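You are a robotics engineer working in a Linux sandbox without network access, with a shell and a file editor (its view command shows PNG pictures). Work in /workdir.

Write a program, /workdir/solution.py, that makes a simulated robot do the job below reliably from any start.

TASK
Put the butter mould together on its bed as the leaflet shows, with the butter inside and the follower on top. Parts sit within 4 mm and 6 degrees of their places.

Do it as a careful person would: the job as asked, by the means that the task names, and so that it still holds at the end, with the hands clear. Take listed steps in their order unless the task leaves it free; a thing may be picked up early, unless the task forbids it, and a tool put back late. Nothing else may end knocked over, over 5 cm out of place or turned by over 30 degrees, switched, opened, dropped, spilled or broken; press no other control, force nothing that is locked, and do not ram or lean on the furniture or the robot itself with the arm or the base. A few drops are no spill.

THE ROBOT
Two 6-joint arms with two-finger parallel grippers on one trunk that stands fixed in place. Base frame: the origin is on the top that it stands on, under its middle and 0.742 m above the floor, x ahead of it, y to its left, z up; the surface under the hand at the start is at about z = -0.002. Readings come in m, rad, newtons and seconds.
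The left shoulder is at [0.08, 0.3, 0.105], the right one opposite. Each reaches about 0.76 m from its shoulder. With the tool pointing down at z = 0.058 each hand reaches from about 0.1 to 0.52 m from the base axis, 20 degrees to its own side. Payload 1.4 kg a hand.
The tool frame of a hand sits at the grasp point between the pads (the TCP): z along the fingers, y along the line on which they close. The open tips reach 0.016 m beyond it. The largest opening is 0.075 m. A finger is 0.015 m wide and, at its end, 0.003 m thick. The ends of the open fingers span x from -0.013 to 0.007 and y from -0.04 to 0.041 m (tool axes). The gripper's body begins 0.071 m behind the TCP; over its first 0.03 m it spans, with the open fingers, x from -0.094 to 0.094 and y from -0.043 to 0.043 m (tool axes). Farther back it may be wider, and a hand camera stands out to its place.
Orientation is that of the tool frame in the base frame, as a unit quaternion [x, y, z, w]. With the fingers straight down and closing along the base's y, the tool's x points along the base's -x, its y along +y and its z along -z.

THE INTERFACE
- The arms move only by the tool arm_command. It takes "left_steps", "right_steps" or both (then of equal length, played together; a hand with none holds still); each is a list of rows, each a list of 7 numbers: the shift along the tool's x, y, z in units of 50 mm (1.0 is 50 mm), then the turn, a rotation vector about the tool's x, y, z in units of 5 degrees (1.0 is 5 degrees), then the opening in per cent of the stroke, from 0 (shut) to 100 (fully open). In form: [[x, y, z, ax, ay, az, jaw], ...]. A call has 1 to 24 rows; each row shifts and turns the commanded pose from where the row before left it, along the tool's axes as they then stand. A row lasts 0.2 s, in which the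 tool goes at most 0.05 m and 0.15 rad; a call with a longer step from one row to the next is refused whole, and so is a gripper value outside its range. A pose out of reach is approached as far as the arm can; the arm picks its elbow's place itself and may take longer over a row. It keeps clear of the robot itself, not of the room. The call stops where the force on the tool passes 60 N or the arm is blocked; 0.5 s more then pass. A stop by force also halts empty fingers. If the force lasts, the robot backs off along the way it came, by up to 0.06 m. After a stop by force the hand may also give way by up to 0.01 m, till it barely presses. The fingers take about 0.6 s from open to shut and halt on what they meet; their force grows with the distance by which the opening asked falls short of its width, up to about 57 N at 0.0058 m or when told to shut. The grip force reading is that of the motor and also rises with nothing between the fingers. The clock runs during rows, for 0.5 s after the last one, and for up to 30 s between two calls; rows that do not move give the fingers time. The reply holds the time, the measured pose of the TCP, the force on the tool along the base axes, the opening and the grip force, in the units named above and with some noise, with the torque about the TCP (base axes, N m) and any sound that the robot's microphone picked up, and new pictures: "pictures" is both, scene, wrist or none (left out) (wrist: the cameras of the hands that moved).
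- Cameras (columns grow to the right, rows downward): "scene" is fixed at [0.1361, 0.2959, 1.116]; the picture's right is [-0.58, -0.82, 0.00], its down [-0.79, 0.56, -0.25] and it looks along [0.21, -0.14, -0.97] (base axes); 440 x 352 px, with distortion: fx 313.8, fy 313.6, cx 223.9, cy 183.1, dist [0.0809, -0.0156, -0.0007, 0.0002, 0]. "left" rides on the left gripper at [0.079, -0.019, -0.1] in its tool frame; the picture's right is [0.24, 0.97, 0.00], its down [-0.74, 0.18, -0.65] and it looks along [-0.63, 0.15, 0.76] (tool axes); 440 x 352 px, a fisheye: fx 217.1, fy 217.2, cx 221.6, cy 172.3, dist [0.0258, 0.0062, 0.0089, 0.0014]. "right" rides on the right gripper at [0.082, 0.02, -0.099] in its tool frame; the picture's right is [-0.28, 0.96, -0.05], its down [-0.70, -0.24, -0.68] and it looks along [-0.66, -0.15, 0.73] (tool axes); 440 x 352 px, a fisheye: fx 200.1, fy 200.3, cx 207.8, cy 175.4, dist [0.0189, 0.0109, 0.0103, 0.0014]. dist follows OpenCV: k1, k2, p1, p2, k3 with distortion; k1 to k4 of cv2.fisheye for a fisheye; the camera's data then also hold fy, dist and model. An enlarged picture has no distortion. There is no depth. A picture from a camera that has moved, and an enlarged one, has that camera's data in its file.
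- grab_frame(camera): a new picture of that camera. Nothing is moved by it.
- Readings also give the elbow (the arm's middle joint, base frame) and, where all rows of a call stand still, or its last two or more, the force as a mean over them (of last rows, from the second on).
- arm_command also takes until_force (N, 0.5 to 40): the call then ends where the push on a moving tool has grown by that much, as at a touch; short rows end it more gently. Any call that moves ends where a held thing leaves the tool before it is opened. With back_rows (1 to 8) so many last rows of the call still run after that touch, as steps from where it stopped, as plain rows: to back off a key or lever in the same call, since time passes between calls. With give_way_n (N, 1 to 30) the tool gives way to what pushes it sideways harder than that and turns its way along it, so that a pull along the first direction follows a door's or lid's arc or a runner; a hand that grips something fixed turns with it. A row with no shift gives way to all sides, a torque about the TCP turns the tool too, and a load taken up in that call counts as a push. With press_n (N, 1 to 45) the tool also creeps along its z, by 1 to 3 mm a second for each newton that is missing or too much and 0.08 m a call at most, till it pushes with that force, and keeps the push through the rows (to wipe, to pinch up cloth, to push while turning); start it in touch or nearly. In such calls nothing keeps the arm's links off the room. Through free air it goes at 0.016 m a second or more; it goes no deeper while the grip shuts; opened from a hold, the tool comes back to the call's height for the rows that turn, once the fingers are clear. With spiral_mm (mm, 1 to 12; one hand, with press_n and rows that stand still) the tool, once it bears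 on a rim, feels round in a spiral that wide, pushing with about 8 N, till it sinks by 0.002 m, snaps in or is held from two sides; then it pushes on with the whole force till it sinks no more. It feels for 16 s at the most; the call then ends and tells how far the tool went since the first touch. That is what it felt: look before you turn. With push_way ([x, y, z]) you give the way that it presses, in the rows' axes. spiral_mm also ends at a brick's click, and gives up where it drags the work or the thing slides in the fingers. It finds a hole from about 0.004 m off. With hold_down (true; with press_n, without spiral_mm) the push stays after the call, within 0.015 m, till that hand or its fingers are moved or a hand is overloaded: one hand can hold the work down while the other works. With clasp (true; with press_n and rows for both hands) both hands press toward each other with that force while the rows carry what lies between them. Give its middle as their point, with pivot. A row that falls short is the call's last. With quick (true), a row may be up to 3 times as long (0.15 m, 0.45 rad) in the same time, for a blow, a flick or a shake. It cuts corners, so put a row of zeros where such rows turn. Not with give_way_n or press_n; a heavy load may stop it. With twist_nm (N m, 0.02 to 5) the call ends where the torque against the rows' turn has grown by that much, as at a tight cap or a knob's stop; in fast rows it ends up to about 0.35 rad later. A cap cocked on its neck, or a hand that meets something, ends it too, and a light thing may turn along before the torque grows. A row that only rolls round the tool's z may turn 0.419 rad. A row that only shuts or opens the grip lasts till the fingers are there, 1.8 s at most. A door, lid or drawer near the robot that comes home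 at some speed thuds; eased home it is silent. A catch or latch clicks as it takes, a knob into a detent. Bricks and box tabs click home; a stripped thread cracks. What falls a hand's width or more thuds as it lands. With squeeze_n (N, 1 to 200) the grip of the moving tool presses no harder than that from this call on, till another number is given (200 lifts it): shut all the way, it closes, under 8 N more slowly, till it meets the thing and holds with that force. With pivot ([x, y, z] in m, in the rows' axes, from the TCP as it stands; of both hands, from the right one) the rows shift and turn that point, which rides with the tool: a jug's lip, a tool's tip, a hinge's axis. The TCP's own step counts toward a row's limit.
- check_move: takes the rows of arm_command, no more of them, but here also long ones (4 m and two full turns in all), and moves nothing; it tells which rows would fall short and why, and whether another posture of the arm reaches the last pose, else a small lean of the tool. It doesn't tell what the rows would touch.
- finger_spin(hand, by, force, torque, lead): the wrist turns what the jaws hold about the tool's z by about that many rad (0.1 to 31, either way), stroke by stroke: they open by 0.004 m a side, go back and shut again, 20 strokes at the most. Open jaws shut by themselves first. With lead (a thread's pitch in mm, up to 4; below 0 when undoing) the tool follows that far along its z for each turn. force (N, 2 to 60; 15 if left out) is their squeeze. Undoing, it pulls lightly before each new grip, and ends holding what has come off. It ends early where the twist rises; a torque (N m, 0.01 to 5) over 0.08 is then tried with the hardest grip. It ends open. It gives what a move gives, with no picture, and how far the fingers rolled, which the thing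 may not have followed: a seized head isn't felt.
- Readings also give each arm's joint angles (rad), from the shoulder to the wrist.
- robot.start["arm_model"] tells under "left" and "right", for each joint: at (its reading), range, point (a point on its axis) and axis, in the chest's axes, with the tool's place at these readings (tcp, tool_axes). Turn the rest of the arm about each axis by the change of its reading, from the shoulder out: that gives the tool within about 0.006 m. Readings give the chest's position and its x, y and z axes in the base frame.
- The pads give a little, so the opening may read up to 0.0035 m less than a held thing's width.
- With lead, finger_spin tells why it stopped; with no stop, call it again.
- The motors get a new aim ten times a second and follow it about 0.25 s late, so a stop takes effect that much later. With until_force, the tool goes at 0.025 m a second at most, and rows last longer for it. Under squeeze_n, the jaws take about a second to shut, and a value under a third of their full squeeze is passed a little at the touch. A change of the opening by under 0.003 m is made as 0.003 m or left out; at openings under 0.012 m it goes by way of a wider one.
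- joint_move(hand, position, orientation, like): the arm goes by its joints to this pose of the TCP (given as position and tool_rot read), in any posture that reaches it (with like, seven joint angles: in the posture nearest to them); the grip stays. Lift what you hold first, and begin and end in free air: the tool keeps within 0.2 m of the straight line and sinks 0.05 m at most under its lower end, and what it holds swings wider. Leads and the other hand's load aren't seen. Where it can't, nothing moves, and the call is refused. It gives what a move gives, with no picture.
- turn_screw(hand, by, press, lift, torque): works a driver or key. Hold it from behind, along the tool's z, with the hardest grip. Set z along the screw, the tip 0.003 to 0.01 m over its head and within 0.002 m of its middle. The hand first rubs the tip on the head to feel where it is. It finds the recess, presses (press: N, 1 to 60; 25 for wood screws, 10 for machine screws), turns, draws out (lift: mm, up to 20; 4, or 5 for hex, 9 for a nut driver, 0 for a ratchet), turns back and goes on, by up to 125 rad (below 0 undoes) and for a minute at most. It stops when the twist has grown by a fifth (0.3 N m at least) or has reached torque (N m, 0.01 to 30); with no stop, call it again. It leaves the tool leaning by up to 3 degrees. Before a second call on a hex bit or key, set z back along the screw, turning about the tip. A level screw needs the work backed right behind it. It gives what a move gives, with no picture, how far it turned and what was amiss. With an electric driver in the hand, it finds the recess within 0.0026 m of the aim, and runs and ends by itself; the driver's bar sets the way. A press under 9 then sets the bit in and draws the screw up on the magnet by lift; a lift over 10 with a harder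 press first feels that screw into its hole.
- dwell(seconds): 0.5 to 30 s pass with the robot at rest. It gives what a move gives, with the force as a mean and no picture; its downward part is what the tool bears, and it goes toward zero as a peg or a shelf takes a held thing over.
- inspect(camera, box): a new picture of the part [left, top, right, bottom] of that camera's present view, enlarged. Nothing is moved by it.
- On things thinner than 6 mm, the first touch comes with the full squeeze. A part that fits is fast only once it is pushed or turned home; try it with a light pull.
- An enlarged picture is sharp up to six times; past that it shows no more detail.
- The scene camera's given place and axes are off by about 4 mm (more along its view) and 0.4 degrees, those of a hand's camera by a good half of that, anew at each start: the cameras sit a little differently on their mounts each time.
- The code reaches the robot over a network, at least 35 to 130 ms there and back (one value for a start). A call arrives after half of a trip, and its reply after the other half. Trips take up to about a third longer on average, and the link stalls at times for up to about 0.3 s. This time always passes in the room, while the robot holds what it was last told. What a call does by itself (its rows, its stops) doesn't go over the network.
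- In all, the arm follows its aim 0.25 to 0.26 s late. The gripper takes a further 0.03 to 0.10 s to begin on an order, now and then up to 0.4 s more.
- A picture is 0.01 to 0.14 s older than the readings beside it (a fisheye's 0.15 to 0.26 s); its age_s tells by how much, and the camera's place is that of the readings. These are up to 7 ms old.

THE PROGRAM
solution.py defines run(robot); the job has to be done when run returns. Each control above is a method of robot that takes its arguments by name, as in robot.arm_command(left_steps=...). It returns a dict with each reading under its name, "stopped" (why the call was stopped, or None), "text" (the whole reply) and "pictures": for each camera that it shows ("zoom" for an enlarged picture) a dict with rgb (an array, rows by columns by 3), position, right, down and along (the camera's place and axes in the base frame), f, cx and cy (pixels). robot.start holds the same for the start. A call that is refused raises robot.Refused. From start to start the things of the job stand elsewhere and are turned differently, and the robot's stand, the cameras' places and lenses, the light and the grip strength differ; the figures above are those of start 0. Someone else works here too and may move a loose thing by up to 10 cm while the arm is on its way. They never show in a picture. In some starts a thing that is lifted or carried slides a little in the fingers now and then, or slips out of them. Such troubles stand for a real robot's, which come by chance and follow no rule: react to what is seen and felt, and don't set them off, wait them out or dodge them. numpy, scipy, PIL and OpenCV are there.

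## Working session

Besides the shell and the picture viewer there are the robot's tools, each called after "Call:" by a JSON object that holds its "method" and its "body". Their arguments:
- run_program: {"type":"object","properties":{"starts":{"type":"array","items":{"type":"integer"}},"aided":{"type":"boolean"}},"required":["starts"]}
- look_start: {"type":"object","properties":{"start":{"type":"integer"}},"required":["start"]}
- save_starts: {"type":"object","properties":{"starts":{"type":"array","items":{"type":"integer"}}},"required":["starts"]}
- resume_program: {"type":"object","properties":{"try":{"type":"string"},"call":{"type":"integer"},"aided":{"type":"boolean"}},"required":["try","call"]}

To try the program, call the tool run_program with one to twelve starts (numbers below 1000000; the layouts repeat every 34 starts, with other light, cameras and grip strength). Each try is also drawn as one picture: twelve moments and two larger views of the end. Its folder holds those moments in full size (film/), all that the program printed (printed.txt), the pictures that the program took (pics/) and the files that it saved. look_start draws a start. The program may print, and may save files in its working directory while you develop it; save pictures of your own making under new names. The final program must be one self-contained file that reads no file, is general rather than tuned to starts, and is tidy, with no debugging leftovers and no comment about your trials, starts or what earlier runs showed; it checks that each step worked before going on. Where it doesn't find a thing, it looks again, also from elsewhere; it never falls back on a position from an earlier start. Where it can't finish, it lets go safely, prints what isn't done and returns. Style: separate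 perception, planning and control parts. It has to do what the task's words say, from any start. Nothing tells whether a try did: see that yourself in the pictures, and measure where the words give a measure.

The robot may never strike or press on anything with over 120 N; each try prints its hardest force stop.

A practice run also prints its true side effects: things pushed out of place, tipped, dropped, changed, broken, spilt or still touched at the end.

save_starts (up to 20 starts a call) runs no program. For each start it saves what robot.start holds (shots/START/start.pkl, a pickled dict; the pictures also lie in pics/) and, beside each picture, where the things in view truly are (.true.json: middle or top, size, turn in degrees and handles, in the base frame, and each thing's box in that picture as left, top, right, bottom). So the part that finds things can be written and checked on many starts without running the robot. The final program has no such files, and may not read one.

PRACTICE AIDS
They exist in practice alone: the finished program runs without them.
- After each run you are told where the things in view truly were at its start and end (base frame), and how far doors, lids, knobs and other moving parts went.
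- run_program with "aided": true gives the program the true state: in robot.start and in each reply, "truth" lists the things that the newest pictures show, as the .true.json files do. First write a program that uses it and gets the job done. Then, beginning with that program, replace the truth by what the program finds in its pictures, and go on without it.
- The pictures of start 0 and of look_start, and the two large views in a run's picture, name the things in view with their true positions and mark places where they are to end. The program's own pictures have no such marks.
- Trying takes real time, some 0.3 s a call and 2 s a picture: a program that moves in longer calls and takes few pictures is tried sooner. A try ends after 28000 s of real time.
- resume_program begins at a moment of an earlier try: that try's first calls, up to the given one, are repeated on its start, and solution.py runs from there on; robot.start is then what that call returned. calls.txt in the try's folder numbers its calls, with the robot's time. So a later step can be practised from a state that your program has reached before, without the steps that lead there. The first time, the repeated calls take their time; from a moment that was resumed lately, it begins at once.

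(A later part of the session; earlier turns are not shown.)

```bash
cd /workdir && cat src/j_job.py
```

```text
# ======================================================================================
# The job
# ======================================================================================

class Hands:
    """What the two arms do together: look at things, and take, place and push them."""

    OVERVIEW = dict(right=[(0.2, -0.1, 1.33, 1.42, 0, 0), (0.45, -0.2, 1.25, 1.4, -0.55, 1.5)],
                    left=[(0.5, -0.1, 1.33, 1.42, 0, 0), (1.2, -0.25, 1.6, 1.4, 0.6, -1.85)])
    MORE_VIEWS = [("left", (-0.35, -0.1, 1.4, 1.4, 0.7, -1.15)), ("left", (0.5, -0.1, 1.4, 1.4, 0.6, -1.5)),
                  ("right", (0.9, -0.1, 1.35, 1.4, -0.6, 1.3)), ("left", (0.0, -0.2, 1.3, 1.2, 0.0, 0.0))]

    def __init__(self, robot):
        self.limbs = {hand: Limb(hand, robot.start) for hand in HANDS}
        self.arms = {limb: Arm(robot, limb, self.limbs) for limb in self.limbs.values()}
        self.cameras = Cameras(robot, self.limbs)
        self.scene = Scene(self.cameras)
        self.mould = Mould(self.scene)
        self.butter_slips = 0       # each makes the next grip on it firmer

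    def other(self, limb):
        return next(other for other in self.arms if other is not limb)

    def empty(self):
        return [limb for limb in self.arms if not limb.held]

    def room(self, limb):
        other = self.other(limb)
        return Room(self.scene, limb, limb.held, Room(self.scene, other).bulk([other.posture], other.stance.opening, other.cargo))

    def travel(self, limb, posture, right_of_way=True):
        """Takes an arm to a posture; if the other one is idle and bars the way, it is sent aside."""
        try:
            path = self.room(limb).path(posture)
        except Trouble:
            if right_of_way and not self.other(limb).held:
                path = Room(self.scene, limb, limb.held).path(posture)
                debug("MAKEWAY", limb.hand)
                self.watch(limb, list(path[5::6]), limb.kin.forward(path[-1:])[:, :3, 3])
            path = self.room(limb).path(posture, 1)
        debug("travel", limb.hand, posture)
        self.arms[limb].travel(path, 0.8 if limb.held else 1.0)

    # ---- looking ----

    def survey(self):
        """The first look round, from high postures that are safe before anything is known."""
        scene, cameras = self.scene, self.cameras
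        for hand, postures in self.OVERVIEW.items():
            self.arms[self.limbs[hand]].visit(postures)
            cameras.measure_mount(hand)
        points = area(scene.WORK_MIDDLE, scene.WORK_RADIUS, scene.level)
        pictures = [cameras.mosaic(name, points) for name in cameras.lenses]
        for hand, posture in self.MORE_VIEWS:
            self.arms[self.limbs[hand]].visit([posture])
            pictures.append(cameras.mosaic(hand, points))
            debug_save("survey", (scene, pictures), None)
            scene.survey(pictures)
            debug("survey", scene.missing(), scene.kit.scale)
            if scene.holder and scene.of_kind("leaflet"):
                break
            pictures = pictures[-2:] + [cameras.mosaic("scene", points)]

    def explore(self):
        """Looks for what is missing, closely, where the table has not been seen well."""
        points, weights = self.scene.blind_spots()
        for limb in sorted(self.empty(), key=lambda limb: norm(points - limb.kin.foot) @ weights):
            posture, quality = self.room(limb).lookout(points, weights, 0.27, other_eye=self.cameras.fixed.local[:3, 3], inertia=0)
            weights = weights * (1 - 0.8 * quality)
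            with contextlib.suppress(*MISHAPS):
                self.post(limb, posture)
        around = np.concatenate([points + step for step in 0.04 * np.vstack([np.eye(3), -np.eye(3)[:2]])])
        pictures = [self.cameras.mosaic(name, around) for name in ["scene"] + [limb.hand for limb in self.empty()]]
        debug_save("survey", (self.scene, pictures), self.scene.kit)
        self.scene.survey(pictures)
        debug("explored", self.scene.missing())

    def post(self, limb, posture):
        """Takes an empty hand to a posture from which it is to look."""
        if norm(posture - limb.posture) > 0.01:
            self.travel(limb, posture, False)
        self.arms[limb].open(WIDEST)

    def watch(self, limb, postures, points):
        """Sends the other arm out of the way of these postures, to where its camera sees the points."""
        idle, stance = self.other(limb), self.other(limb).stance
        taken = Room(self.scene, limb).bulk(postures + [limb.posture], WIDEST)
        self.post(idle, self.room(idle).lookout(points, np.ones(len(points)), 0.33, taken, self.cameras.fixed.local[:3, 3])[0])
        if idle.stance is not stance:
            self.scene.register(self.cameras.whole(idle.hand))

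    def locate(self, part, limb, site=None, shifts=4, turns=3):
        doubt = level_doubt(part, (shifts, shifts, shifts / 2), turns)
        if part is limb.held:
            into = carry(inverse(part.local) @ inverse(PAD))
            askew = np.arccos(np.abs(part.local[1, :3]).max()) / DEG * (part.kind not in ("pin", "follower"))
            doubt = into @ spread((shifts, 0.7, shifts), (1 + askew / 2, 2 * turns, 1.5 + askew / 4)) @ into.T
        if not self.scene.locate(part, limb, doubt, site):
            raise Trouble("the %s is not where it was" % part.kind)

    def examine(self, parts):
        """Looks at some parts from the best places that the empty hands can take; gives those that were not seen."""
        points = np.concatenate([apply(part.world, part.shape.corners[::5]) for part in parts])
        points = points[points[:, 2] >= np.median(points[:, 2])] + 0.004 * UP
        limbs = sorted(self.empty(), key=lambda limb: norm(points.mean(0) - limb.kin.foot))
        for limb in limbs:
            with contextlib.suppress(*MISHAPS):
                self.post(limb, self.room(limb).lookout(points, np.ones(len(points)), 0.24, None, self.cameras.fixed.local[:3, 3], 0)[0])
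        return [part for part in parts if not any(self.scene.locate(part, limb, level_doubt(part, shifts, 0.7 * shifts))
                                                  for limb, shifts in zip(limbs * 2, (2.5, 5)))]

    # ---- handling ----

    def fetch(self, leg):
        """Picks a part up; False if it lies so far from where it was thought to that a new plan is needed."""
        part, limb = leg.part, leg.limb
        self.watch(limb, leg.postures(leg.spot.track) + leg.postures(self.mould.way_out(part)), apply(leg.spot.track[1], dots(part.shape)))
        if not self.grasp(leg):
            return False
        lift = self.mould.way_out(part)
        limb.take(part)
        taken, middle = limb.tool, apply(part.local, part.shape.centre)
        self.arms[limb].glide(lift[0] @ inverse(lift[1]) @ taken, 5 * MM)
        self.locate(part, limb)
        slide = apply(limb.tool, middle)[2] - part.centre[2]
        if part.kind == "butter" and slide > 4 * MM:
            self.butter_slips += 1
            self.arms[limb].glide(shift(z=slide) @ taken)
            self.release(limb)
        return part is limb.held

    def grasp(self, leg):
        """Closes in on a part, looking on the way, and shuts the fingers on it; False if it has moved too far."""
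        part, limb, arm = leg.part, leg.limb, self.arms[leg.limb]
        planned, room = part.world @ leg.grip, Room(self.scene, limb, part)
        openings = np.minimum(leg.width + 2 * np.array([0.011, 0.007, FINGER_GAP]), WIDEST)
        self.travel(limb, limb.kin.solve(planned @ shift(z=-APPROACH)))
        arm.open(max(limb.stance.opening, openings[0]))
        for back, shifts, turns, within in ((0.028, 4, 3, 2 * MM), (0, 2, 2, 1.2 * MM)):
            self.locate(part, limb, shifts=shifts, turns=turns)
            tool = part.world @ leg.grip
            if size_of(twist_between(planned, tool), 0.05) > 0.012 or room.margin(limb.kin.solve(tool @ shift(z=-back))) < 0:
                return False
            arm.open(max(openings, key=lambda opening: min(room.clearance(limb.kin.solve(tool)[None], opening)[0][0], 0.004)))
            if not back and limb.stance.opening < leg.width + 2 * FINGER_GAP:
                arm.glide(tool @ shift(z=-0.02), 0.7 * MM)
            arm.glide(tool @ shift(z=-back), within)
        if norm(arm.miss()[:3]) > 2 * MM:
            arm.relax()
        if part.kind in ("side", "end") and 0.8 < abs(leg.grip[1, 1]) < 0.995 and lean(part.world) < 15 * DEG:
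            self.square_up(leg)
        if part.kind == "butter":
            arm.pinch(leg.width, min(6.5 + 0.6 * self.butter_slips, 8.3))
        else:
            arm.shut(200)
        if not -11 * MM < limb.stance.opening - leg.width < 3 * MM or limb.stance.opening < 3 * MM:
            raise Trouble("the fingers missed the %s" % part.kind)
        return True

    def square_up(self, leg):
        """Leans a board over on its foot till it is square to fingers that have come at it askew."""
        arm, part, closing = self.arms[leg.limb], leg.part, leg.grip[:3, 1]
        leaning, tips = part.local @ turn(x=np.arctan(closing[2] / closing[1])), apply(leg.grip, (0, 0, 0.01))
        arm.open(leg.width + 2 * MM)
        arm.glide(shift(*(apply(leaning, tips) - apply(part.local, tips))) @ part.local @ leg.grip @ shift(z=0.006), 2 * MM)
        part.local = leaning

    def deliver(self, leg):
        """Leads the held part along its track and lets it go there, unless it has shifted so that a new plan is needed."""
        part, limb, arm, track = leg.part, leg.limb, self.arms[leg.limb], leg.spot.track
        self.watch(limb, leg.postures(track), apply(track[1], dots(part.shape)))
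        if self.mould.entered(part)[0] is None:
            self.travel(limb, limb.kin.solve(track[0] @ inverse(part.local)))
        for _ in range(1 if part.kind in ("bar", "pin") else 2):
            self.locate(part, limb, track[-1])
            if size_of(twist_between(leg.grip, inverse(part.local)), 0.06) > 6 * MM:
                return None
            if leg.relay:
                return self.take_over(leg.relay)
            arm.glide(track[0] @ inverse(part.local), 2 * MM)
            arm.glide(track[1] @ inverse(part.local), 1.2 * MM)
            self.locate(part, limb, track[-1], 1.5, 1)
            arm.glide(track[1] @ inverse(part.local), 1.0 * MM)
            through = all(arm.ease(where @ inverse(part.local), part.kind not in ("pin", "butter")) for where in track[2:])
            arm.relax()
            seen = self.scene.locate(part, limb, level_doubt(part, 1.5, 1.5)) or part.kind != "butter"
            away, angle = self.mould.offset(part, track[-1])
            debug("placed", part.kind, through, away / MM, angle / DEG)
            if seen and norm(away) < (6 if len(track) == 3 else 4 if through else 2.5) * MM and angle < 6 * DEG:
                return self.release(limb)
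            if part.kind != "bar":
                arm.glide(shift(*(track[0] - track[-1])[:3, 3]) @ track[-1] @ inverse(part.local))
        raise Trouble("the %s does not go in" % part.kind)

    def draw_out(self, part):
        """Pulls a held bar out of the mortise that it is in."""
        limb, out = next(limb for limb in self.arms if limb.held is part), self.mould.entered(part)[1]
        if part.kind == "bar" and out is not None:
            if not self.arms[limb].ease(part.world @ shift(out) @ self.scene.kit.at(-128) @ inverse(part.local)):
                raise Trouble("the bar does not come out")

    def take_over(self, leg):
        """Takes a part out of the other hand."""
        giver = self.other(leg.limb)
        if self.grasp(leg):
            giver.let_go()
            leg.limb.take(leg.part)
            self.withdraw(giver)
            self.locate(leg.part, leg.limb)

    def withdraw(self, limb):
        self.arms[limb].open(limb.stance.opening + 2 * FINGER_GAP + 2 * MM)
        self.arms[limb].glide(limb.tool @ shift(z=-APPROACH))

    def release(self, limb):
        part = limb.held
        limb.let_go()
        self.withdraw(limb)
        seat = self.mould.entered(part)[0]
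        if seat is not None and part.kind != "bar":
            self.mould.align(part, seat)
        self.locate(part, limb, shifts=3, turns=2)
        debug("released", part.kind, [(self.mould.offset(part, seat)[0] / MM, self.mould.offset(part, seat)[1] / DEG) for seat in [seat] if seat is not None])

    def push(self, leg):
        """Pushes a part along a track with shut fingers."""
        part, limb, arm, track = leg.part, leg.limb, self.arms[leg.limb], leg.spot.track
        run_up = inverse(track[0]) @ part.local
        self.watch(limb, leg.postures(track) + leg.postures(track[:2]), apply(track[-1], dots(part.shape)))
        arm.shut(200)
        self.travel(limb, limb.kin.solve(track[0] @ leg.grip @ shift(z=-APPROACH)))
        self.locate(part, limb)
        if norm(twist_between(track[0] @ run_up, part.local)[:3]) > 6 * MM:
            return
        arm.glide(track[0] @ leg.grip, 1.5 * MM)
        all(arm.ease(where @ leg.grip) for where in track[2:])
        arm.relax()
        start, part.local = part.local, limb.tool @ inverse(leg.grip) @ blend(np.eye(4), run_up, -0.3)
        arm.glide(limb.tool @ inverse(leg.grip) @ inverse(run_up) @ leg.grip)
        arm.glide(limb.tool @ shift(z=-APPROACH))
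        if self.mould.entered(part)[0] is None:
            self.trace(part, limb, start)
        else:
            self.locate(part, limb)
        debug("pushed", md(twist_between(track[-1], part.local)))

    def trace(self, part, limb, start):
        """Finds a part on the way along which it was shoved; it may have slid off the fingers early."""
        end = part.local
        for share in (1, 0.65, 0.3, 0):
            part.local = blend(start, end, share)
            if self.scene.locate(part, limb, level_doubt(part, (12, 12, 6), 9)):
                break
        moved, planned = (norm(apply(where, part.shape.corners) - apply(start, part.shape.corners)).mean() for where in (part.local, end))
        if moved < 0.3 * planned:
            raise Trouble("the %s has not gone where it was pushed" % part.kind)

    def back_off(self, limb):
        """Frees a hand from where a step broke off."""
        arm, part = self.arms[limb], limb.held
        arm.relax()
        arm.await_fingers()
        if part and not limb.still_holds():
            limb.let_go()
            self.scene.lose(part)
            self.butter_slips += part.kind == "butter"
        if limb.held:
            lift = self.mould.way_out(part)
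            if gaps_between(self.room(limb).bodies, apply(limb.tool, limb.cargo)).min() < 0.01 or part.centre[2] < 0.05:
                arm.glide(lift[0] @ inverse(lift[1]) @ limb.tool)
            self.locate(part, limb, shifts=8, turns=10)
        elif self.room(limb).clearance(limb.posture[None], limb.stance.opening)[0][0] < 0.01:
            arm.open(limb.stance.opening + 2 * FINGER_GAP * (arm.jaw == 0))
            arm.glide(limb.tool @ shift(z=-APPROACH))


class Job:
    """Looks, plans and moves, one carry at a time, till every part has been seen in its seat."""

    MOST_STEPS, MOST_SETBACKS, MOST_LOOKS = 100, 10, 8

    def __init__(self, robot):
        self.hands = Hands(robot)
        self.scene, self.mould, self.planner = self.hands.scene, self.hands.mould, Planner(self.hands.scene)
        self.part, self.goals = None, []        # what is being handled, and where it is to go
        self.offers, self.stage = 0, None       # how often it was taken there with this grip, and what was due at first
        self.block_place = None                 # where the pin holder belongs, if it had to be moved
        self.looks, self.pushes, self.checked = 4, {}, False

    def run(self):
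        try:
            self.hands.survey()
            for _ in range(self.MOST_STEPS) if self.scene.bed else ():
                if not self.attempt():
                    break
        except MISHAPS as trouble:
            print("Stopped: %s." % trouble)
        finally:
            self.finish()

    def attempt(self):
        """Does one step, or recovers from it; False when there is no more to do."""
        try:
            return self.step()
        except MISHAPS as trouble:
            debug("TROUBLE", trouble if isinstance(trouble, Trouble) else traceback.format_exc())
            self.planner.whim += 1
            self.recover()
            if self.planner.whim > self.MOST_SETBACKS:
                raise trouble
            return True

    def recover(self):
        for limb in self.hands.arms:
            limb.setbacks.append(limb.posture)
            with contextlib.suppress(*MISHAPS):
                self.hands.back_off(limb)
        if self.part in self.scene.bodies and not self.part.parent:
            self.check_on(self.part)
        disturbed = [body for body in self.scene.marks() if body.misses and self.mould.entered(body)[0] is not None]
        if disturbed and self.part and self.part.parent:
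            self.hands.examine(disturbed)
        self.looks = 3 * bool(self.scene.lost)

    def check_on(self, body):
        if self.hands.examine([body]):
            self.scene.lose(body)
            self.looks = 3

    def step(self):
        if self.part and self.part.parent:
            return self.bring()
        self.part, kind = None, self.due()
        strays = [body for body in self.scene.bodies if body.misses > 1 and body.kind in Kit.MASSES]
        if strays and kind:
            self.check_on(strays[0])
        elif self.scene.missing() and (self.looks > 0 or kind and not self.waiting(kind)):
            if self.looks <= -self.MOST_LOOKS:
                return False
            self.looks -= 1
            self.hands.explore()
        elif kind:
            self.checked = False
            self.advance(kind)
        elif self.block_place is not None and self.scene.of_kind("block"):
            goals = [from_above(shift(x, y) @ self.block_place, 100 * np.hypot(x, y))
                     for x, y in itertools.product((-0.015, 0, 0.015), repeat=2)]
            if self.carry(self.planner.carry(self.scene.of_kind("block")[0], goals, True), goals):
                self.block_place = None
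        elif not self.checked:
            self.checked = True
            self.hands.examine([part for part in self.scene.bodies if part.kind != "butter" and self.mould.entered(part)[0] is not None])
        else:
            return False
        return True

    def due(self):
        """The kind of part that comes next."""
        self.mould.straighten()
        return next((kind for kind in self.mould.undone() if not self.past_mending(kind)), None)

    def waiting(self, kind):
        return [part for part in self.scene.of_kind(kind) if not self.mould.sits(part)]

    def past_mending(self, kind):
        """Tells whether parts are built in by later ones and have already been pushed in vain."""
        order = list(self.scene.kit.seats())
        later = [part for other in order[order.index(kind) + 1:] for part in self.scene.of_kind(other)]
        return any(map(self.mould.sits, later)) and all(self.pushes.get(part, 0) >= 2 for part in self.waiting(kind))

    def advance(self, kind):
        """Does one step toward filling the seats of one kind."""
        mould, planner = self.mould, self.planner
        parts = [part for part in self.waiting(kind) if mould.litters(part) and planner.whim < 3] or self.waiting(kind)
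        for part in parts:
            seat, out = mould.entered(part)
            if seat is None or mould.stands_free(part) or kind == "bar" and out > 37 * self.scene.kit.mm:
                continue
            if self.pushes.get(part, 0) < 2:
                self.part, self.pushes[part] = part, self.pushes.get(part, 0) + 1
                leg = planner.push_home(part)
                if leg:
                    debug("PUSH", kind, out / MM, leg.limb.hand, leg.cost)
                    return self.hands.push(leg)
        leg = planner.cheapest([planner.carry(part, mould.ways_in(part)) for part in parts])
        cost = leg.cost if leg else np.inf
        for part in parts if cost > planner.DEAR else ():
            shove = planner.shove(part, cost)
            clearing = planner.clearing(part, mould.ways_in(part), min(cost, shove.cost + planner.DEAR) if shove else cost)
            if clearing:
                debug("CLEAR", kind, cost, clearing[0].part.kind)
                if clearing[0].part.kind == "block" and self.block_place is None:
                    self.block_place = clearing[0].part.local
                return self.carry(*clearing)
            if shove:
                debug("SHOVE", kind, cost, shove.cost, shove.limb.hand, part.world, shove.spot.track[-1])
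                self.part = part
                return self.hands.push(shove)
        self.part = parts[0]
        return self.carry(leg, leg and mould.ways_in(leg.part))

    def carry(self, leg, goals):
        if not leg:
            raise Trouble("the hands cannot get at what comes next")
        debug("LEG", leg.part.kind, leg.limb.hand, leg.cost, leg.grip, leg.part.world, leg.spot.track[-1])
        self.part, self.goals, self.offers, self.stage = leg.part, goals, 0, self.due()
        return self.hands.fetch(leg) and self.bring()

    def bring(self):
        """Takes the held part toward its goals; it is set down if that keeps failing or has undone an earlier step."""
        self.offers += 1
        threaded = self.part.kind == "bar" and self.mould.entered(self.part)[0] is not None
        goals = self.mould.ways_in(self.part) if threaded else self.goals
        hopeful = self.offers == 1 or self.offers < 4 + 2 * threaded and self.due() == self.stage
        leg = hopeful and self.planner.carry(self.part, goals, threaded) or self.set_down()
        debug("BRING", bool(leg.relay), leg.cost, leg.grip, leg.spot.track[-1])
        self.pushes.pop(self.part, None)
        self.hands.deliver(leg)
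        if self.mould.entered(self.part)[0] is not None:
            self.planner.whim = 0
        return True

    def set_down(self):
        self.hands.draw_out(self.part)
        for rest in (self.scene.kit.rests(self.part.kind)[0], None):
            leg = self.planner.carry(self.part, self.planner.free_spots(self.part, rest=rest), True)
            if leg:
                return leg
        raise Trouble("there is no place to set the %s down" % self.part.kind)

    def finish(self):
        """Leaves the hands empty and clear, and tells what is not done."""
        for limb in self.hands.arms if self.scene.bed else ():
            with contextlib.suppress(*MISHAPS):
                if limb.held:
                    self.hands.deliver(self.set_down())
            with contextlib.suppress(*MISHAPS):
                if limb.held and self.mould.entered(limb.held)[0] is not None:
                    self.hands.release(limb)
                self.hands.back_off(limb)
        for limb in self.hands.empty() * 2 if self.scene.bed else ():
            with contextlib.suppress(*MISHAPS):
                self.hands.post(limb, np.array(self.hands.OVERVIEW[limb.hand][0]))
        undone = self.mould.undone() if self.scene.bed else list(self.scene.kit.seats())
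        print("Not in place: %s." % ", ".join(undone) if undone else "The mould is put together.")
```

```bash
cd /workdir && for f in src/*.py; do awk -v f=$f 'length>120 && $0 !~ /debug/ {print substr(f,5,1) ":" NR ":" $0}' $f; done
```

```text
b:163:        """Directions all round, the size seen from each, and points: in the silhouette, on edges, and on along those."""
b:178:            points.append([fill[(shares * len(fill)).astype(int)], edges[some], edges[some] + 0.5 * MM * tangents[some]])
b:229:    return np.concatenate([np.stack(np.meshgrid(*(np.linspace(low, high, int((high - low) / step) + 2) for (low, high), step
b:230:                                                  in zip(block, (spacing, spacing, upward or spacing)))), -1).reshape(-1, 3)
c:121:        laid = dict(pin=[(0, -82.5), (180, 0), (0, -110), (0, -62)], block=[(0, 0), (90, 0), (0, 90)]).get(kind, [(0, 0)])
c:147:    FINGER_EDGES = np.array([[(-1.4, -0.05, 15.8), (-5, -0.3, 13), (-16.1, -0.35, 0), (-33.9, 0.8, -20), (-48.9, 1.8, -37)],
c:217:    foot = robot_shape([(-44, 44), (-107, 107), (-20, -3)], *[[(-x, x), (-y, y), (0, 75)] for x, y in ((37, 20), (30, 30), (20, 37))],
c:220:    mast = robot_shape(*[[(-x, x), (-y, y), (-10, 70)] for x, y in ((50, 18), (38, 38), (18, 50))], [(-40, 28), (-28, 28), (0, 130)])
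d:140:            columns += [sign * (pull @ world[:3, :3]), sign * (np.cross(self.points - world[:3, 3], pull) @ world[:3, :3])]
d:201:        self.offsets, self.merits = np.concatenate(offsets).astype(np.float32), np.concatenate(merits).astype(np.float32)
e:24:        grid = np.stack(np.meshgrid(*(low[i] + (np.arange(cells[i]) + 0.5) * 4 * self.STEP for i in (0, 1)), level), -1)[:, :, 0]
e:29:        self.tints = in_batches(lambda rows: tint(picture.colours(rows)), 64, cv2.resize(np.float32(pixels), None, fx=4, fy=4))
e:43:        plain = in_batches(lambda rows: norm((rows + (0.12, 0, 0)) / (0.38, 0.16, 0.09)) < 1, 64, self.tints) & self.shown
e:64:        blobs = cv2.morphologyEx(np.uint8(np.max(list(maps.values()), 0) > 0), cv2.MORPH_OPEN, np.ones((3, 3), np.uint8))
e:96:                                                              - 0.35 * rim / max(rim.sum(), 1) / len(windows)), cv2.TM_CCORR)
e:115:        self.tints = in_batches(lambda rows: np.float16(tint(rows / np.float32(256)) - picture.table), 64, picture.smooth)
e:120:        edges = (cv2.GaussianBlur(cv2.dilate(merit * np.sin(angle - k * np.pi / self.DIRECTIONS) ** 16, block), (0, 0), 0.8)
e:162:        like = in_batches(lambda tints, ground: likeness(np.float32(tints), shape.hue, ground), 64, self.tints, self.ground)
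e:164:        _, labels, boxes, _ = cv2.connectedComponentsWithStats(cv2.erode(np.uint8(self.colour > 0), np.ones((3, 3), np.uint8)))
e:165:        huge = np.uint8(norm(boxes[:, 2:4]) * distance / self.lens.focal[0] > 2 * shape.radius + 0.16)[labels] * (labels > 0)
e:178:        pixels, (rows, columns), seen = self.find(points[aspect] @ poses[:, None, :3, :3].swapaxes(2, 3) + poses[:, None, None, :3, 3])
e:197:        return tuple(np.clip((points[..., i] - self.LOW[i]) / self.STEP, 0, self.CELLS[i] - 1).astype(int) for i in (0, 1))
e:233:    places = np.column_stack([places, relief.under(places) + random.uniform(0.2, 1, len(places)) * np.ptp(shape.corners, axis=0).min()])
e:249:        marks = np.hstack([poses[order, :3] @ (*shape.centre, 1), poses[order, :3, :3] @ (shape.corners.mean(0) - shape.centre), spans])
e:262:    """How well the body's colour fills its silhouette and no more (-1 to 1), the share of it that shows, and the tints there."""
e:275:    if body.kind == "butter" and picture.ground is not None and norm(picture.eye - body.centre) > 0.22:      # unlike wood, it is plain
e:280:    score = 0.6 * like[seen].sum() / (seen.sum() + 1) - 0.4 * (like[rim].sum() - 0.5 * unsure) / (rim.sum() + unsure + 1)
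e:351:        lesson = np.column_stack([rows[:len(axes), :6], axes @ rows[:, 6:], axes @ (before - usual) + axes @ (after - before) / (1 - left)])
e:363:        odds = [self.pulls[a:b] @ np.linalg.solve(self.inverse[a:b, a:b], self.pulls[a:b]) for a, b in zip(bounds, bounds[1:])]
f:14:        self.solids += [Body("robot", shape, where, self) for shape, where in zip([figure.PALM, *figure.LINKS], [None, *links])]
f:39:        if not old or abs(opening - old.opening) > MM or norm(twist_between(old.read, read) * (1, 1, 1, 0.07, 0.07, 0.07)) > 0.4 * MM:
f:105:            return Picture(self.robot.inspect(camera=name, box=box)["pictures"]["zoom"], self.frame(name), self.solids(name))
f:150:        fingers = [Body("finger", shape, shift(y=sign * stance.opening / 2), stance) for sign, shape in figure.fingers.items()]
f:235:        values = optimize.least_squares(misfit, [*first[:2, 3], self.level, heading(first), 1.0], loss="soft_l1", f_scale=2).x
f:247:        """A camera's place as known things show it, and the doubt of its expected place, which is larger if that is far off."""
f:290:                   for guess in self.top_view(picture, self.bed.centre, 0.55).guesses([holder] + boards, self.bodies, 8)]
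f:384:        found = dragnet(body.shape, rests[:1] * 2 + rests, clues, relief, places[bool(before) | (relief.under(places) < self.level + MM)], random)
f:389:            guesses += [where for where in known if all(norm(apply(where, body.shape.centre) - other.centre) > 0.01 for other in self.bodies)]
f:406:        chosen, counts = np.unique(np.searchsorted(np.cumsum(weights), np.arange(0.5, 200) / 200 * weights.sum()), return_counts=True)
f:435:        sought, falls = [kind for kind in self.missing() if kind in Kit.MASSES and placed], self.lost[-1:] * bool(placed)
f:446:        for mark in [mark for mark in self.marks() if norm((mark.centre - place)[:2]) < 0.25 < 2 * norm(mark.centre - self.bed.centre)]:
f:451:            if support < 0.27 and count > 150 and not self.follow(mark, pictures) and support < 0.14 and mark is not self.holder:
f:466:            body.shape = self.kit.pinched_butter if body.parent and abs(body.local[1, 1]) > 0.7 else self.kit.shapes["butter"]
f:492:        strays = [mark for mark in marks if mark is not self.bed and fit.support(mark)[0] < 0.24 and fit.support(mark)[1] > 50]
f:547:            rivals, spreads = [pose(about @ flat, first[:3, 3]) for about in axis_turns(2, np.arange(0, 360, 30) * DEG)], (4, (4, 4, 12))
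f:552:            support, count = Fit(pictures, [body], self.bodies, {body: level_doubt(body, *spreads)}).search().refine().support()
f:553:            fits.append((support * (count > 80), body.local) if fits else (max(support + 0.05 * (body.kind == "bar"), 0.35), first))
f:569:        votes = 0.7 * self.facings.get(side, np.array([20.0, 0, 0, 0])) + (supports - 0.2) * counts * (supports.max() > 0.35)
g:26:                              + [[other.kin.foot + (x, 0, 0) for x in (-0.05, 0.08)] for other in scene.cameras.limbs.values()])
g:31:        read = np.array([(swings[0], 0.3, 1.7, 1.0, 0, 0), (swings[0], 0.95, 0.65, 1.1, 0, 0)])      # folded and stretched
g:32:        true = limb.kin.solve(np.array([nudged(tool, limb.calibration.error(tool, limb.load)[0]) for tool in limb.kin.forward(read)]))
g:47:        centres = np.concatenate([centres, hand[:, :3] @ tools[:, :3, :3].transpose(0, 2, 1) + tools[:, None, :3, 3]], 1)
g:54:        """For each posture the narrowest gap to anything, and a cost for nearing the stand or the leaflet, or leaving the work."""
g:61:        cramped = shortfall(gaps_between(self.shunned, centres[:, hand].reshape(-1, 3)).reshape(len(q), -1) - radii[hand], 0.03).max(1)
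g:67:                near = near & (np.abs(centres[..., axis] - bounds[:, axis].mean()) < np.ptp(bounds[:, axis]) / 2 + radii + berth + gaps)
g:82:        """For each set of balls, a cost for going low outside the work or far behind it, where unknown things may stand."""
g:97:            self.local_offsets[cell] = wrap(kin.solve(tool) - kin.solve(nudged(tool, self.limb.calibration.error(tool, self.limb.load)[0])))
g:113:        start, opening, cargo, random = self.limb.posture, self.limb.stance.opening, self.limb.cargo, np.random.default_rng(seed)
g:119:            weights = 4 * share * (1 - share) * np.hstack([(1 - share) ** 3 * 2.5, 4 * share * (1 - share), share ** 3 * 2.5])
g:127:            faults = np.maximum(ease - gap, 0) + 0.2 * np.maximum(min(self.margin(q[0, [0, -1]]).min() - 0.01, 0.03) - self.margin(q), 0)
g:129:            return (steps * (1 + 25 * shortfall(gap, heed) + 3 * out + lowness * height) + 100 * faults).sum(1), faults.any(1)
g:133:        lifts += [np.multiply(form, lift) for form in ((1, 0, 1), (1, 0.5, 1), (1, -0.3, 0), (0, -0.3, 1)) for lift in (0.05, 0.1, 0.2)]
g:138:            fresh = np.repeat(bends[best], 6, 0) + random.normal(size=(24, 3, 6)) * random.random((24, 1, 1)) * width * 0.35 / levers
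g:146:        limb, low, high = self.limb, (self.swings[0], -0.5, 0.9, -0.2, -1.1, -1.9), (self.swings[1], 1.0, 2.4, 1.45, 1.1, 1.9)
g:147:        q = np.vstack([limb.posture, np.random.default_rng(len(limb.calibration.lessons)).uniform(low, high, (6000, 6))])
h:25:        "block": [((along, 0, 0), axis, width, -x, 130, along / 50) for along in (0, 20) for axis, width in ((y, 44), (z, 32))],
h:37:        "end": [((along, 0, 29), z, 58, y, 170, 0) for along in (0, 12, 24)] + [((22, 0, 29), y, 12, -x, 60, 0), ((0, 0, 12), x, 68.4, y, 60, 1)],
h:38:        "bar": [((along, 0, 6), axis, width, usual, 170, 0) for along in (40, 70, 100) for axis, width, usual in ((y, 18, z), (z, 12, y))]
h:41:        "butter": [((along, 0, 23), axis, width, -x, 130, along / 10) for along in (0, 20) for axis, width in ((y, 53), (z, 46))],
h:42:        "follower": [((along, 0, 7), y, 55.8, z, 170, along / 40) for along in (0, 30)] + [((36, 0, 9), z, 18, -x, 120, 1)],
h:50:            fans.append((middle, tilted[:, 1], width / np.cos(skew) + depth * np.sin(abs(skew)), -tilted[:, 2], 40, cost))
h:60:            if not twin and width * kit.mm < WIDEST - 0.003 and (gaps > np.where(balls[:, 2] < -0.07, 0.004, -0.004)).all():
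h:69:        tool = level @ turn(z=side * DEG) @ turn(y=np.pi - tilt * DEG) @ turn(z=(roll - side) * DEG) @ shift(-0.002, 0, -0.013)
h:93:    steps = [(-inset, -3.2, depth + 18, 1, 1), (-inset, -3.2, depth + 4, 1, 1), (-inset, -3.2, dipped, 1, 1), (2, -3.2, dipped, 1, 1),
h:102:    share, play = (np.interp(out, (62, 92, 107, 120, 130), row) for row in ((0, 0.4, 0.6, 1, 1.7), (0, 4.5, 13, 25, 34)))
h:104:    return mouth @ turn(y=min(slope, play) * DEG, z=np.clip(swerve * share, -play, play) * DEG) @ inverse(mouth) @ kit.at(-out, 0, 1.2)
h:112:        ways = [(corner_first(kit, *sizes, sx, sy), 0.3 * (kind == "side" and sy > 0)) for sx in (-1, 1) for sy in (-1, 1)]
h:117:                for slope, swerve in [(0, 0)] + [(5, 0), (3, -9), (3, 9), (2, -25), (2, 25), (5, -25), (5, 25)] * (start > 80)]
h:120:        ways = [([mouth @ turn(x=-1.5 * DEG * (out > 0)) @ inverse(mouth) @ kit.at(z=out) for out in (64, 49, 34, short)], cost)
h:134:        self.part, self.limb, self.grip, self.width, self.spot, self.cost, self.relay = part, limb, grip, width, spot, cost, relay
h:152:        self.loose = [body for body in self.rooms[0].bodies if body is not scene.bed and Mould(scene).entered(body)[0] is None]
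h:182:        gap, out = (values.reshape(2, -1) for values in room.clearance(q[-2:].reshape(-1, 6), min(width + 2 * FINGER_GAP, WIDEST)))
h:257:        self.giver, self.taker = (Router(scene, part, grips(scene.kit, part.kind, figure, need), whim) for need in (2, 1))
h:276:            costs[self.widths == width] = self.crowding(apart.reshape(len(takes), len(balls), -1), balls[:, 3], mine[:, 3])
h:287:                yield where, 8 * middle[2] + 1.5 * shortfall(gaps_between([self.scene.bed], middle[None] * (1, 1, 0))[0], 0.08)
h:303:            (mine, radii), (theirs, others) = (room.balls(q, width) for room, q, (_, width) in zip(rooms, postures, holds))
h:305:            cost += sum(10 * shortfall(gap[0], 0.03) + out[0] for gap, out in (room.clearance(q, WIDEST) for room, q in zip(rooms, postures)))
h:331:        free = np.flatnonzero((gap > 0.012) & (scene.is_bare(points).mean(1) > 0.9) & (room.outside(points).max(1) < 0.02))
h:356:                                           for away, angle in (self.offset(part, seat) for seat in self.seats(part.kind)))
h:389:        return self.entered(part)[0] is None and gaps_between([self.scene.bed], apply(part.world, dots(part.shape)) * (1, 1, 0)).min() < -0.003
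h:413:        return [kind for kind in self.scene.kit.seats() if sum(map(self.sits, self.scene.of_kind(kind))) < len(self.seats(kind))]
h:456:        track = [shift(*(seat[:3, 0] if part.kind == "bar" else -UP) * reach * share) @ part.local for share in (0.5, 1)]
h:473:        loose = [body for body in scene.bodies if body.kind in scene.LOOSE and body is not part and mould.entered(body)[0] is None]
h:488:        router, found = Router(self.scene, part, grips(self.scene.kit, part.kind, self.figure, 1 + self.overturned(part))), []
h:495:            return np.sum(np.maximum(0.002 - gaps_between(room.bodies, np.concatenate([apply(where, points) for where in track])), 0))
h:498:        inertia = (1.5 if part.kind == "butter" else 0.7) * (norm((apply(part.local, points) - part.centre)[:, :2]) ** 2).mean()
i:98:        offsets = kin.solve(np.array([limb.stance.read, *map(limb.reading_for, kin.forward(path[knots[1:]]))])) - path[knots]
i:204:        return np.mean([[reply[self.limb.hand + name] for name in ("_grip_width", "_finger_force")] for reply in replies], axis=0)
j:31:        return Room(self.scene, limb, limb.held, Room(self.scene, other).bulk([other.posture], other.stance.opening, other.cargo))
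j:70:            posture, quality = self.room(limb).lookout(points, weights, 0.27, other_eye=self.cameras.fixed.local[:3, 3], inertia=0)
j:90:        self.post(idle, self.room(idle).lookout(points, np.ones(len(points)), 0.33, taken, self.cameras.fixed.local[:3, 3])[0])
j:110:                self.post(limb, self.room(limb).lookout(points, np.ones(len(points)), 0.24, None, self.cameras.fixed.local[:3, 3], 0)[0])
j:119:        self.watch(limb, leg.postures(leg.spot.track) + leg.postures(self.mould.way_out(part)), apply(leg.spot.track[1], dots(part.shape)))
j:144:            if size_of(twist_between(planned, tool), 0.05) > 0.012 or room.margin(limb.kin.solve(tool @ shift(z=-back))) < 0:
j:146:            arm.open(max(openings, key=lambda opening: min(room.clearance(limb.kin.solve(tool)[None], opening)[0][0], 0.004)))
j:167:        arm.glide(shift(*(apply(leaning, tips) - apply(part.local, tips))) @ part.local @ leg.grip @ shift(z=0.006), 2 * MM)
j:171:        """Leads the held part along its track and lets it go there, unless it has shifted so that a new plan is needed."""
j:186:            through = all(arm.ease(where @ inverse(part.local), part.kind not in ("pin", "butter")) for where in track[2:])
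j:256:        moved, planned = (norm(apply(where, part.shape.corners) - apply(start, part.shape.corners)).mean() for where in (part.local, end))
j:354:            self.hands.examine([part for part in self.scene.bodies if part.kind != "butter" and self.mould.entered(part)[0] is not None])
j:391:            clearing = planner.clearing(part, mould.ways_in(part), min(cost, shove.cost + planner.DEAR) if shove else cost)
```

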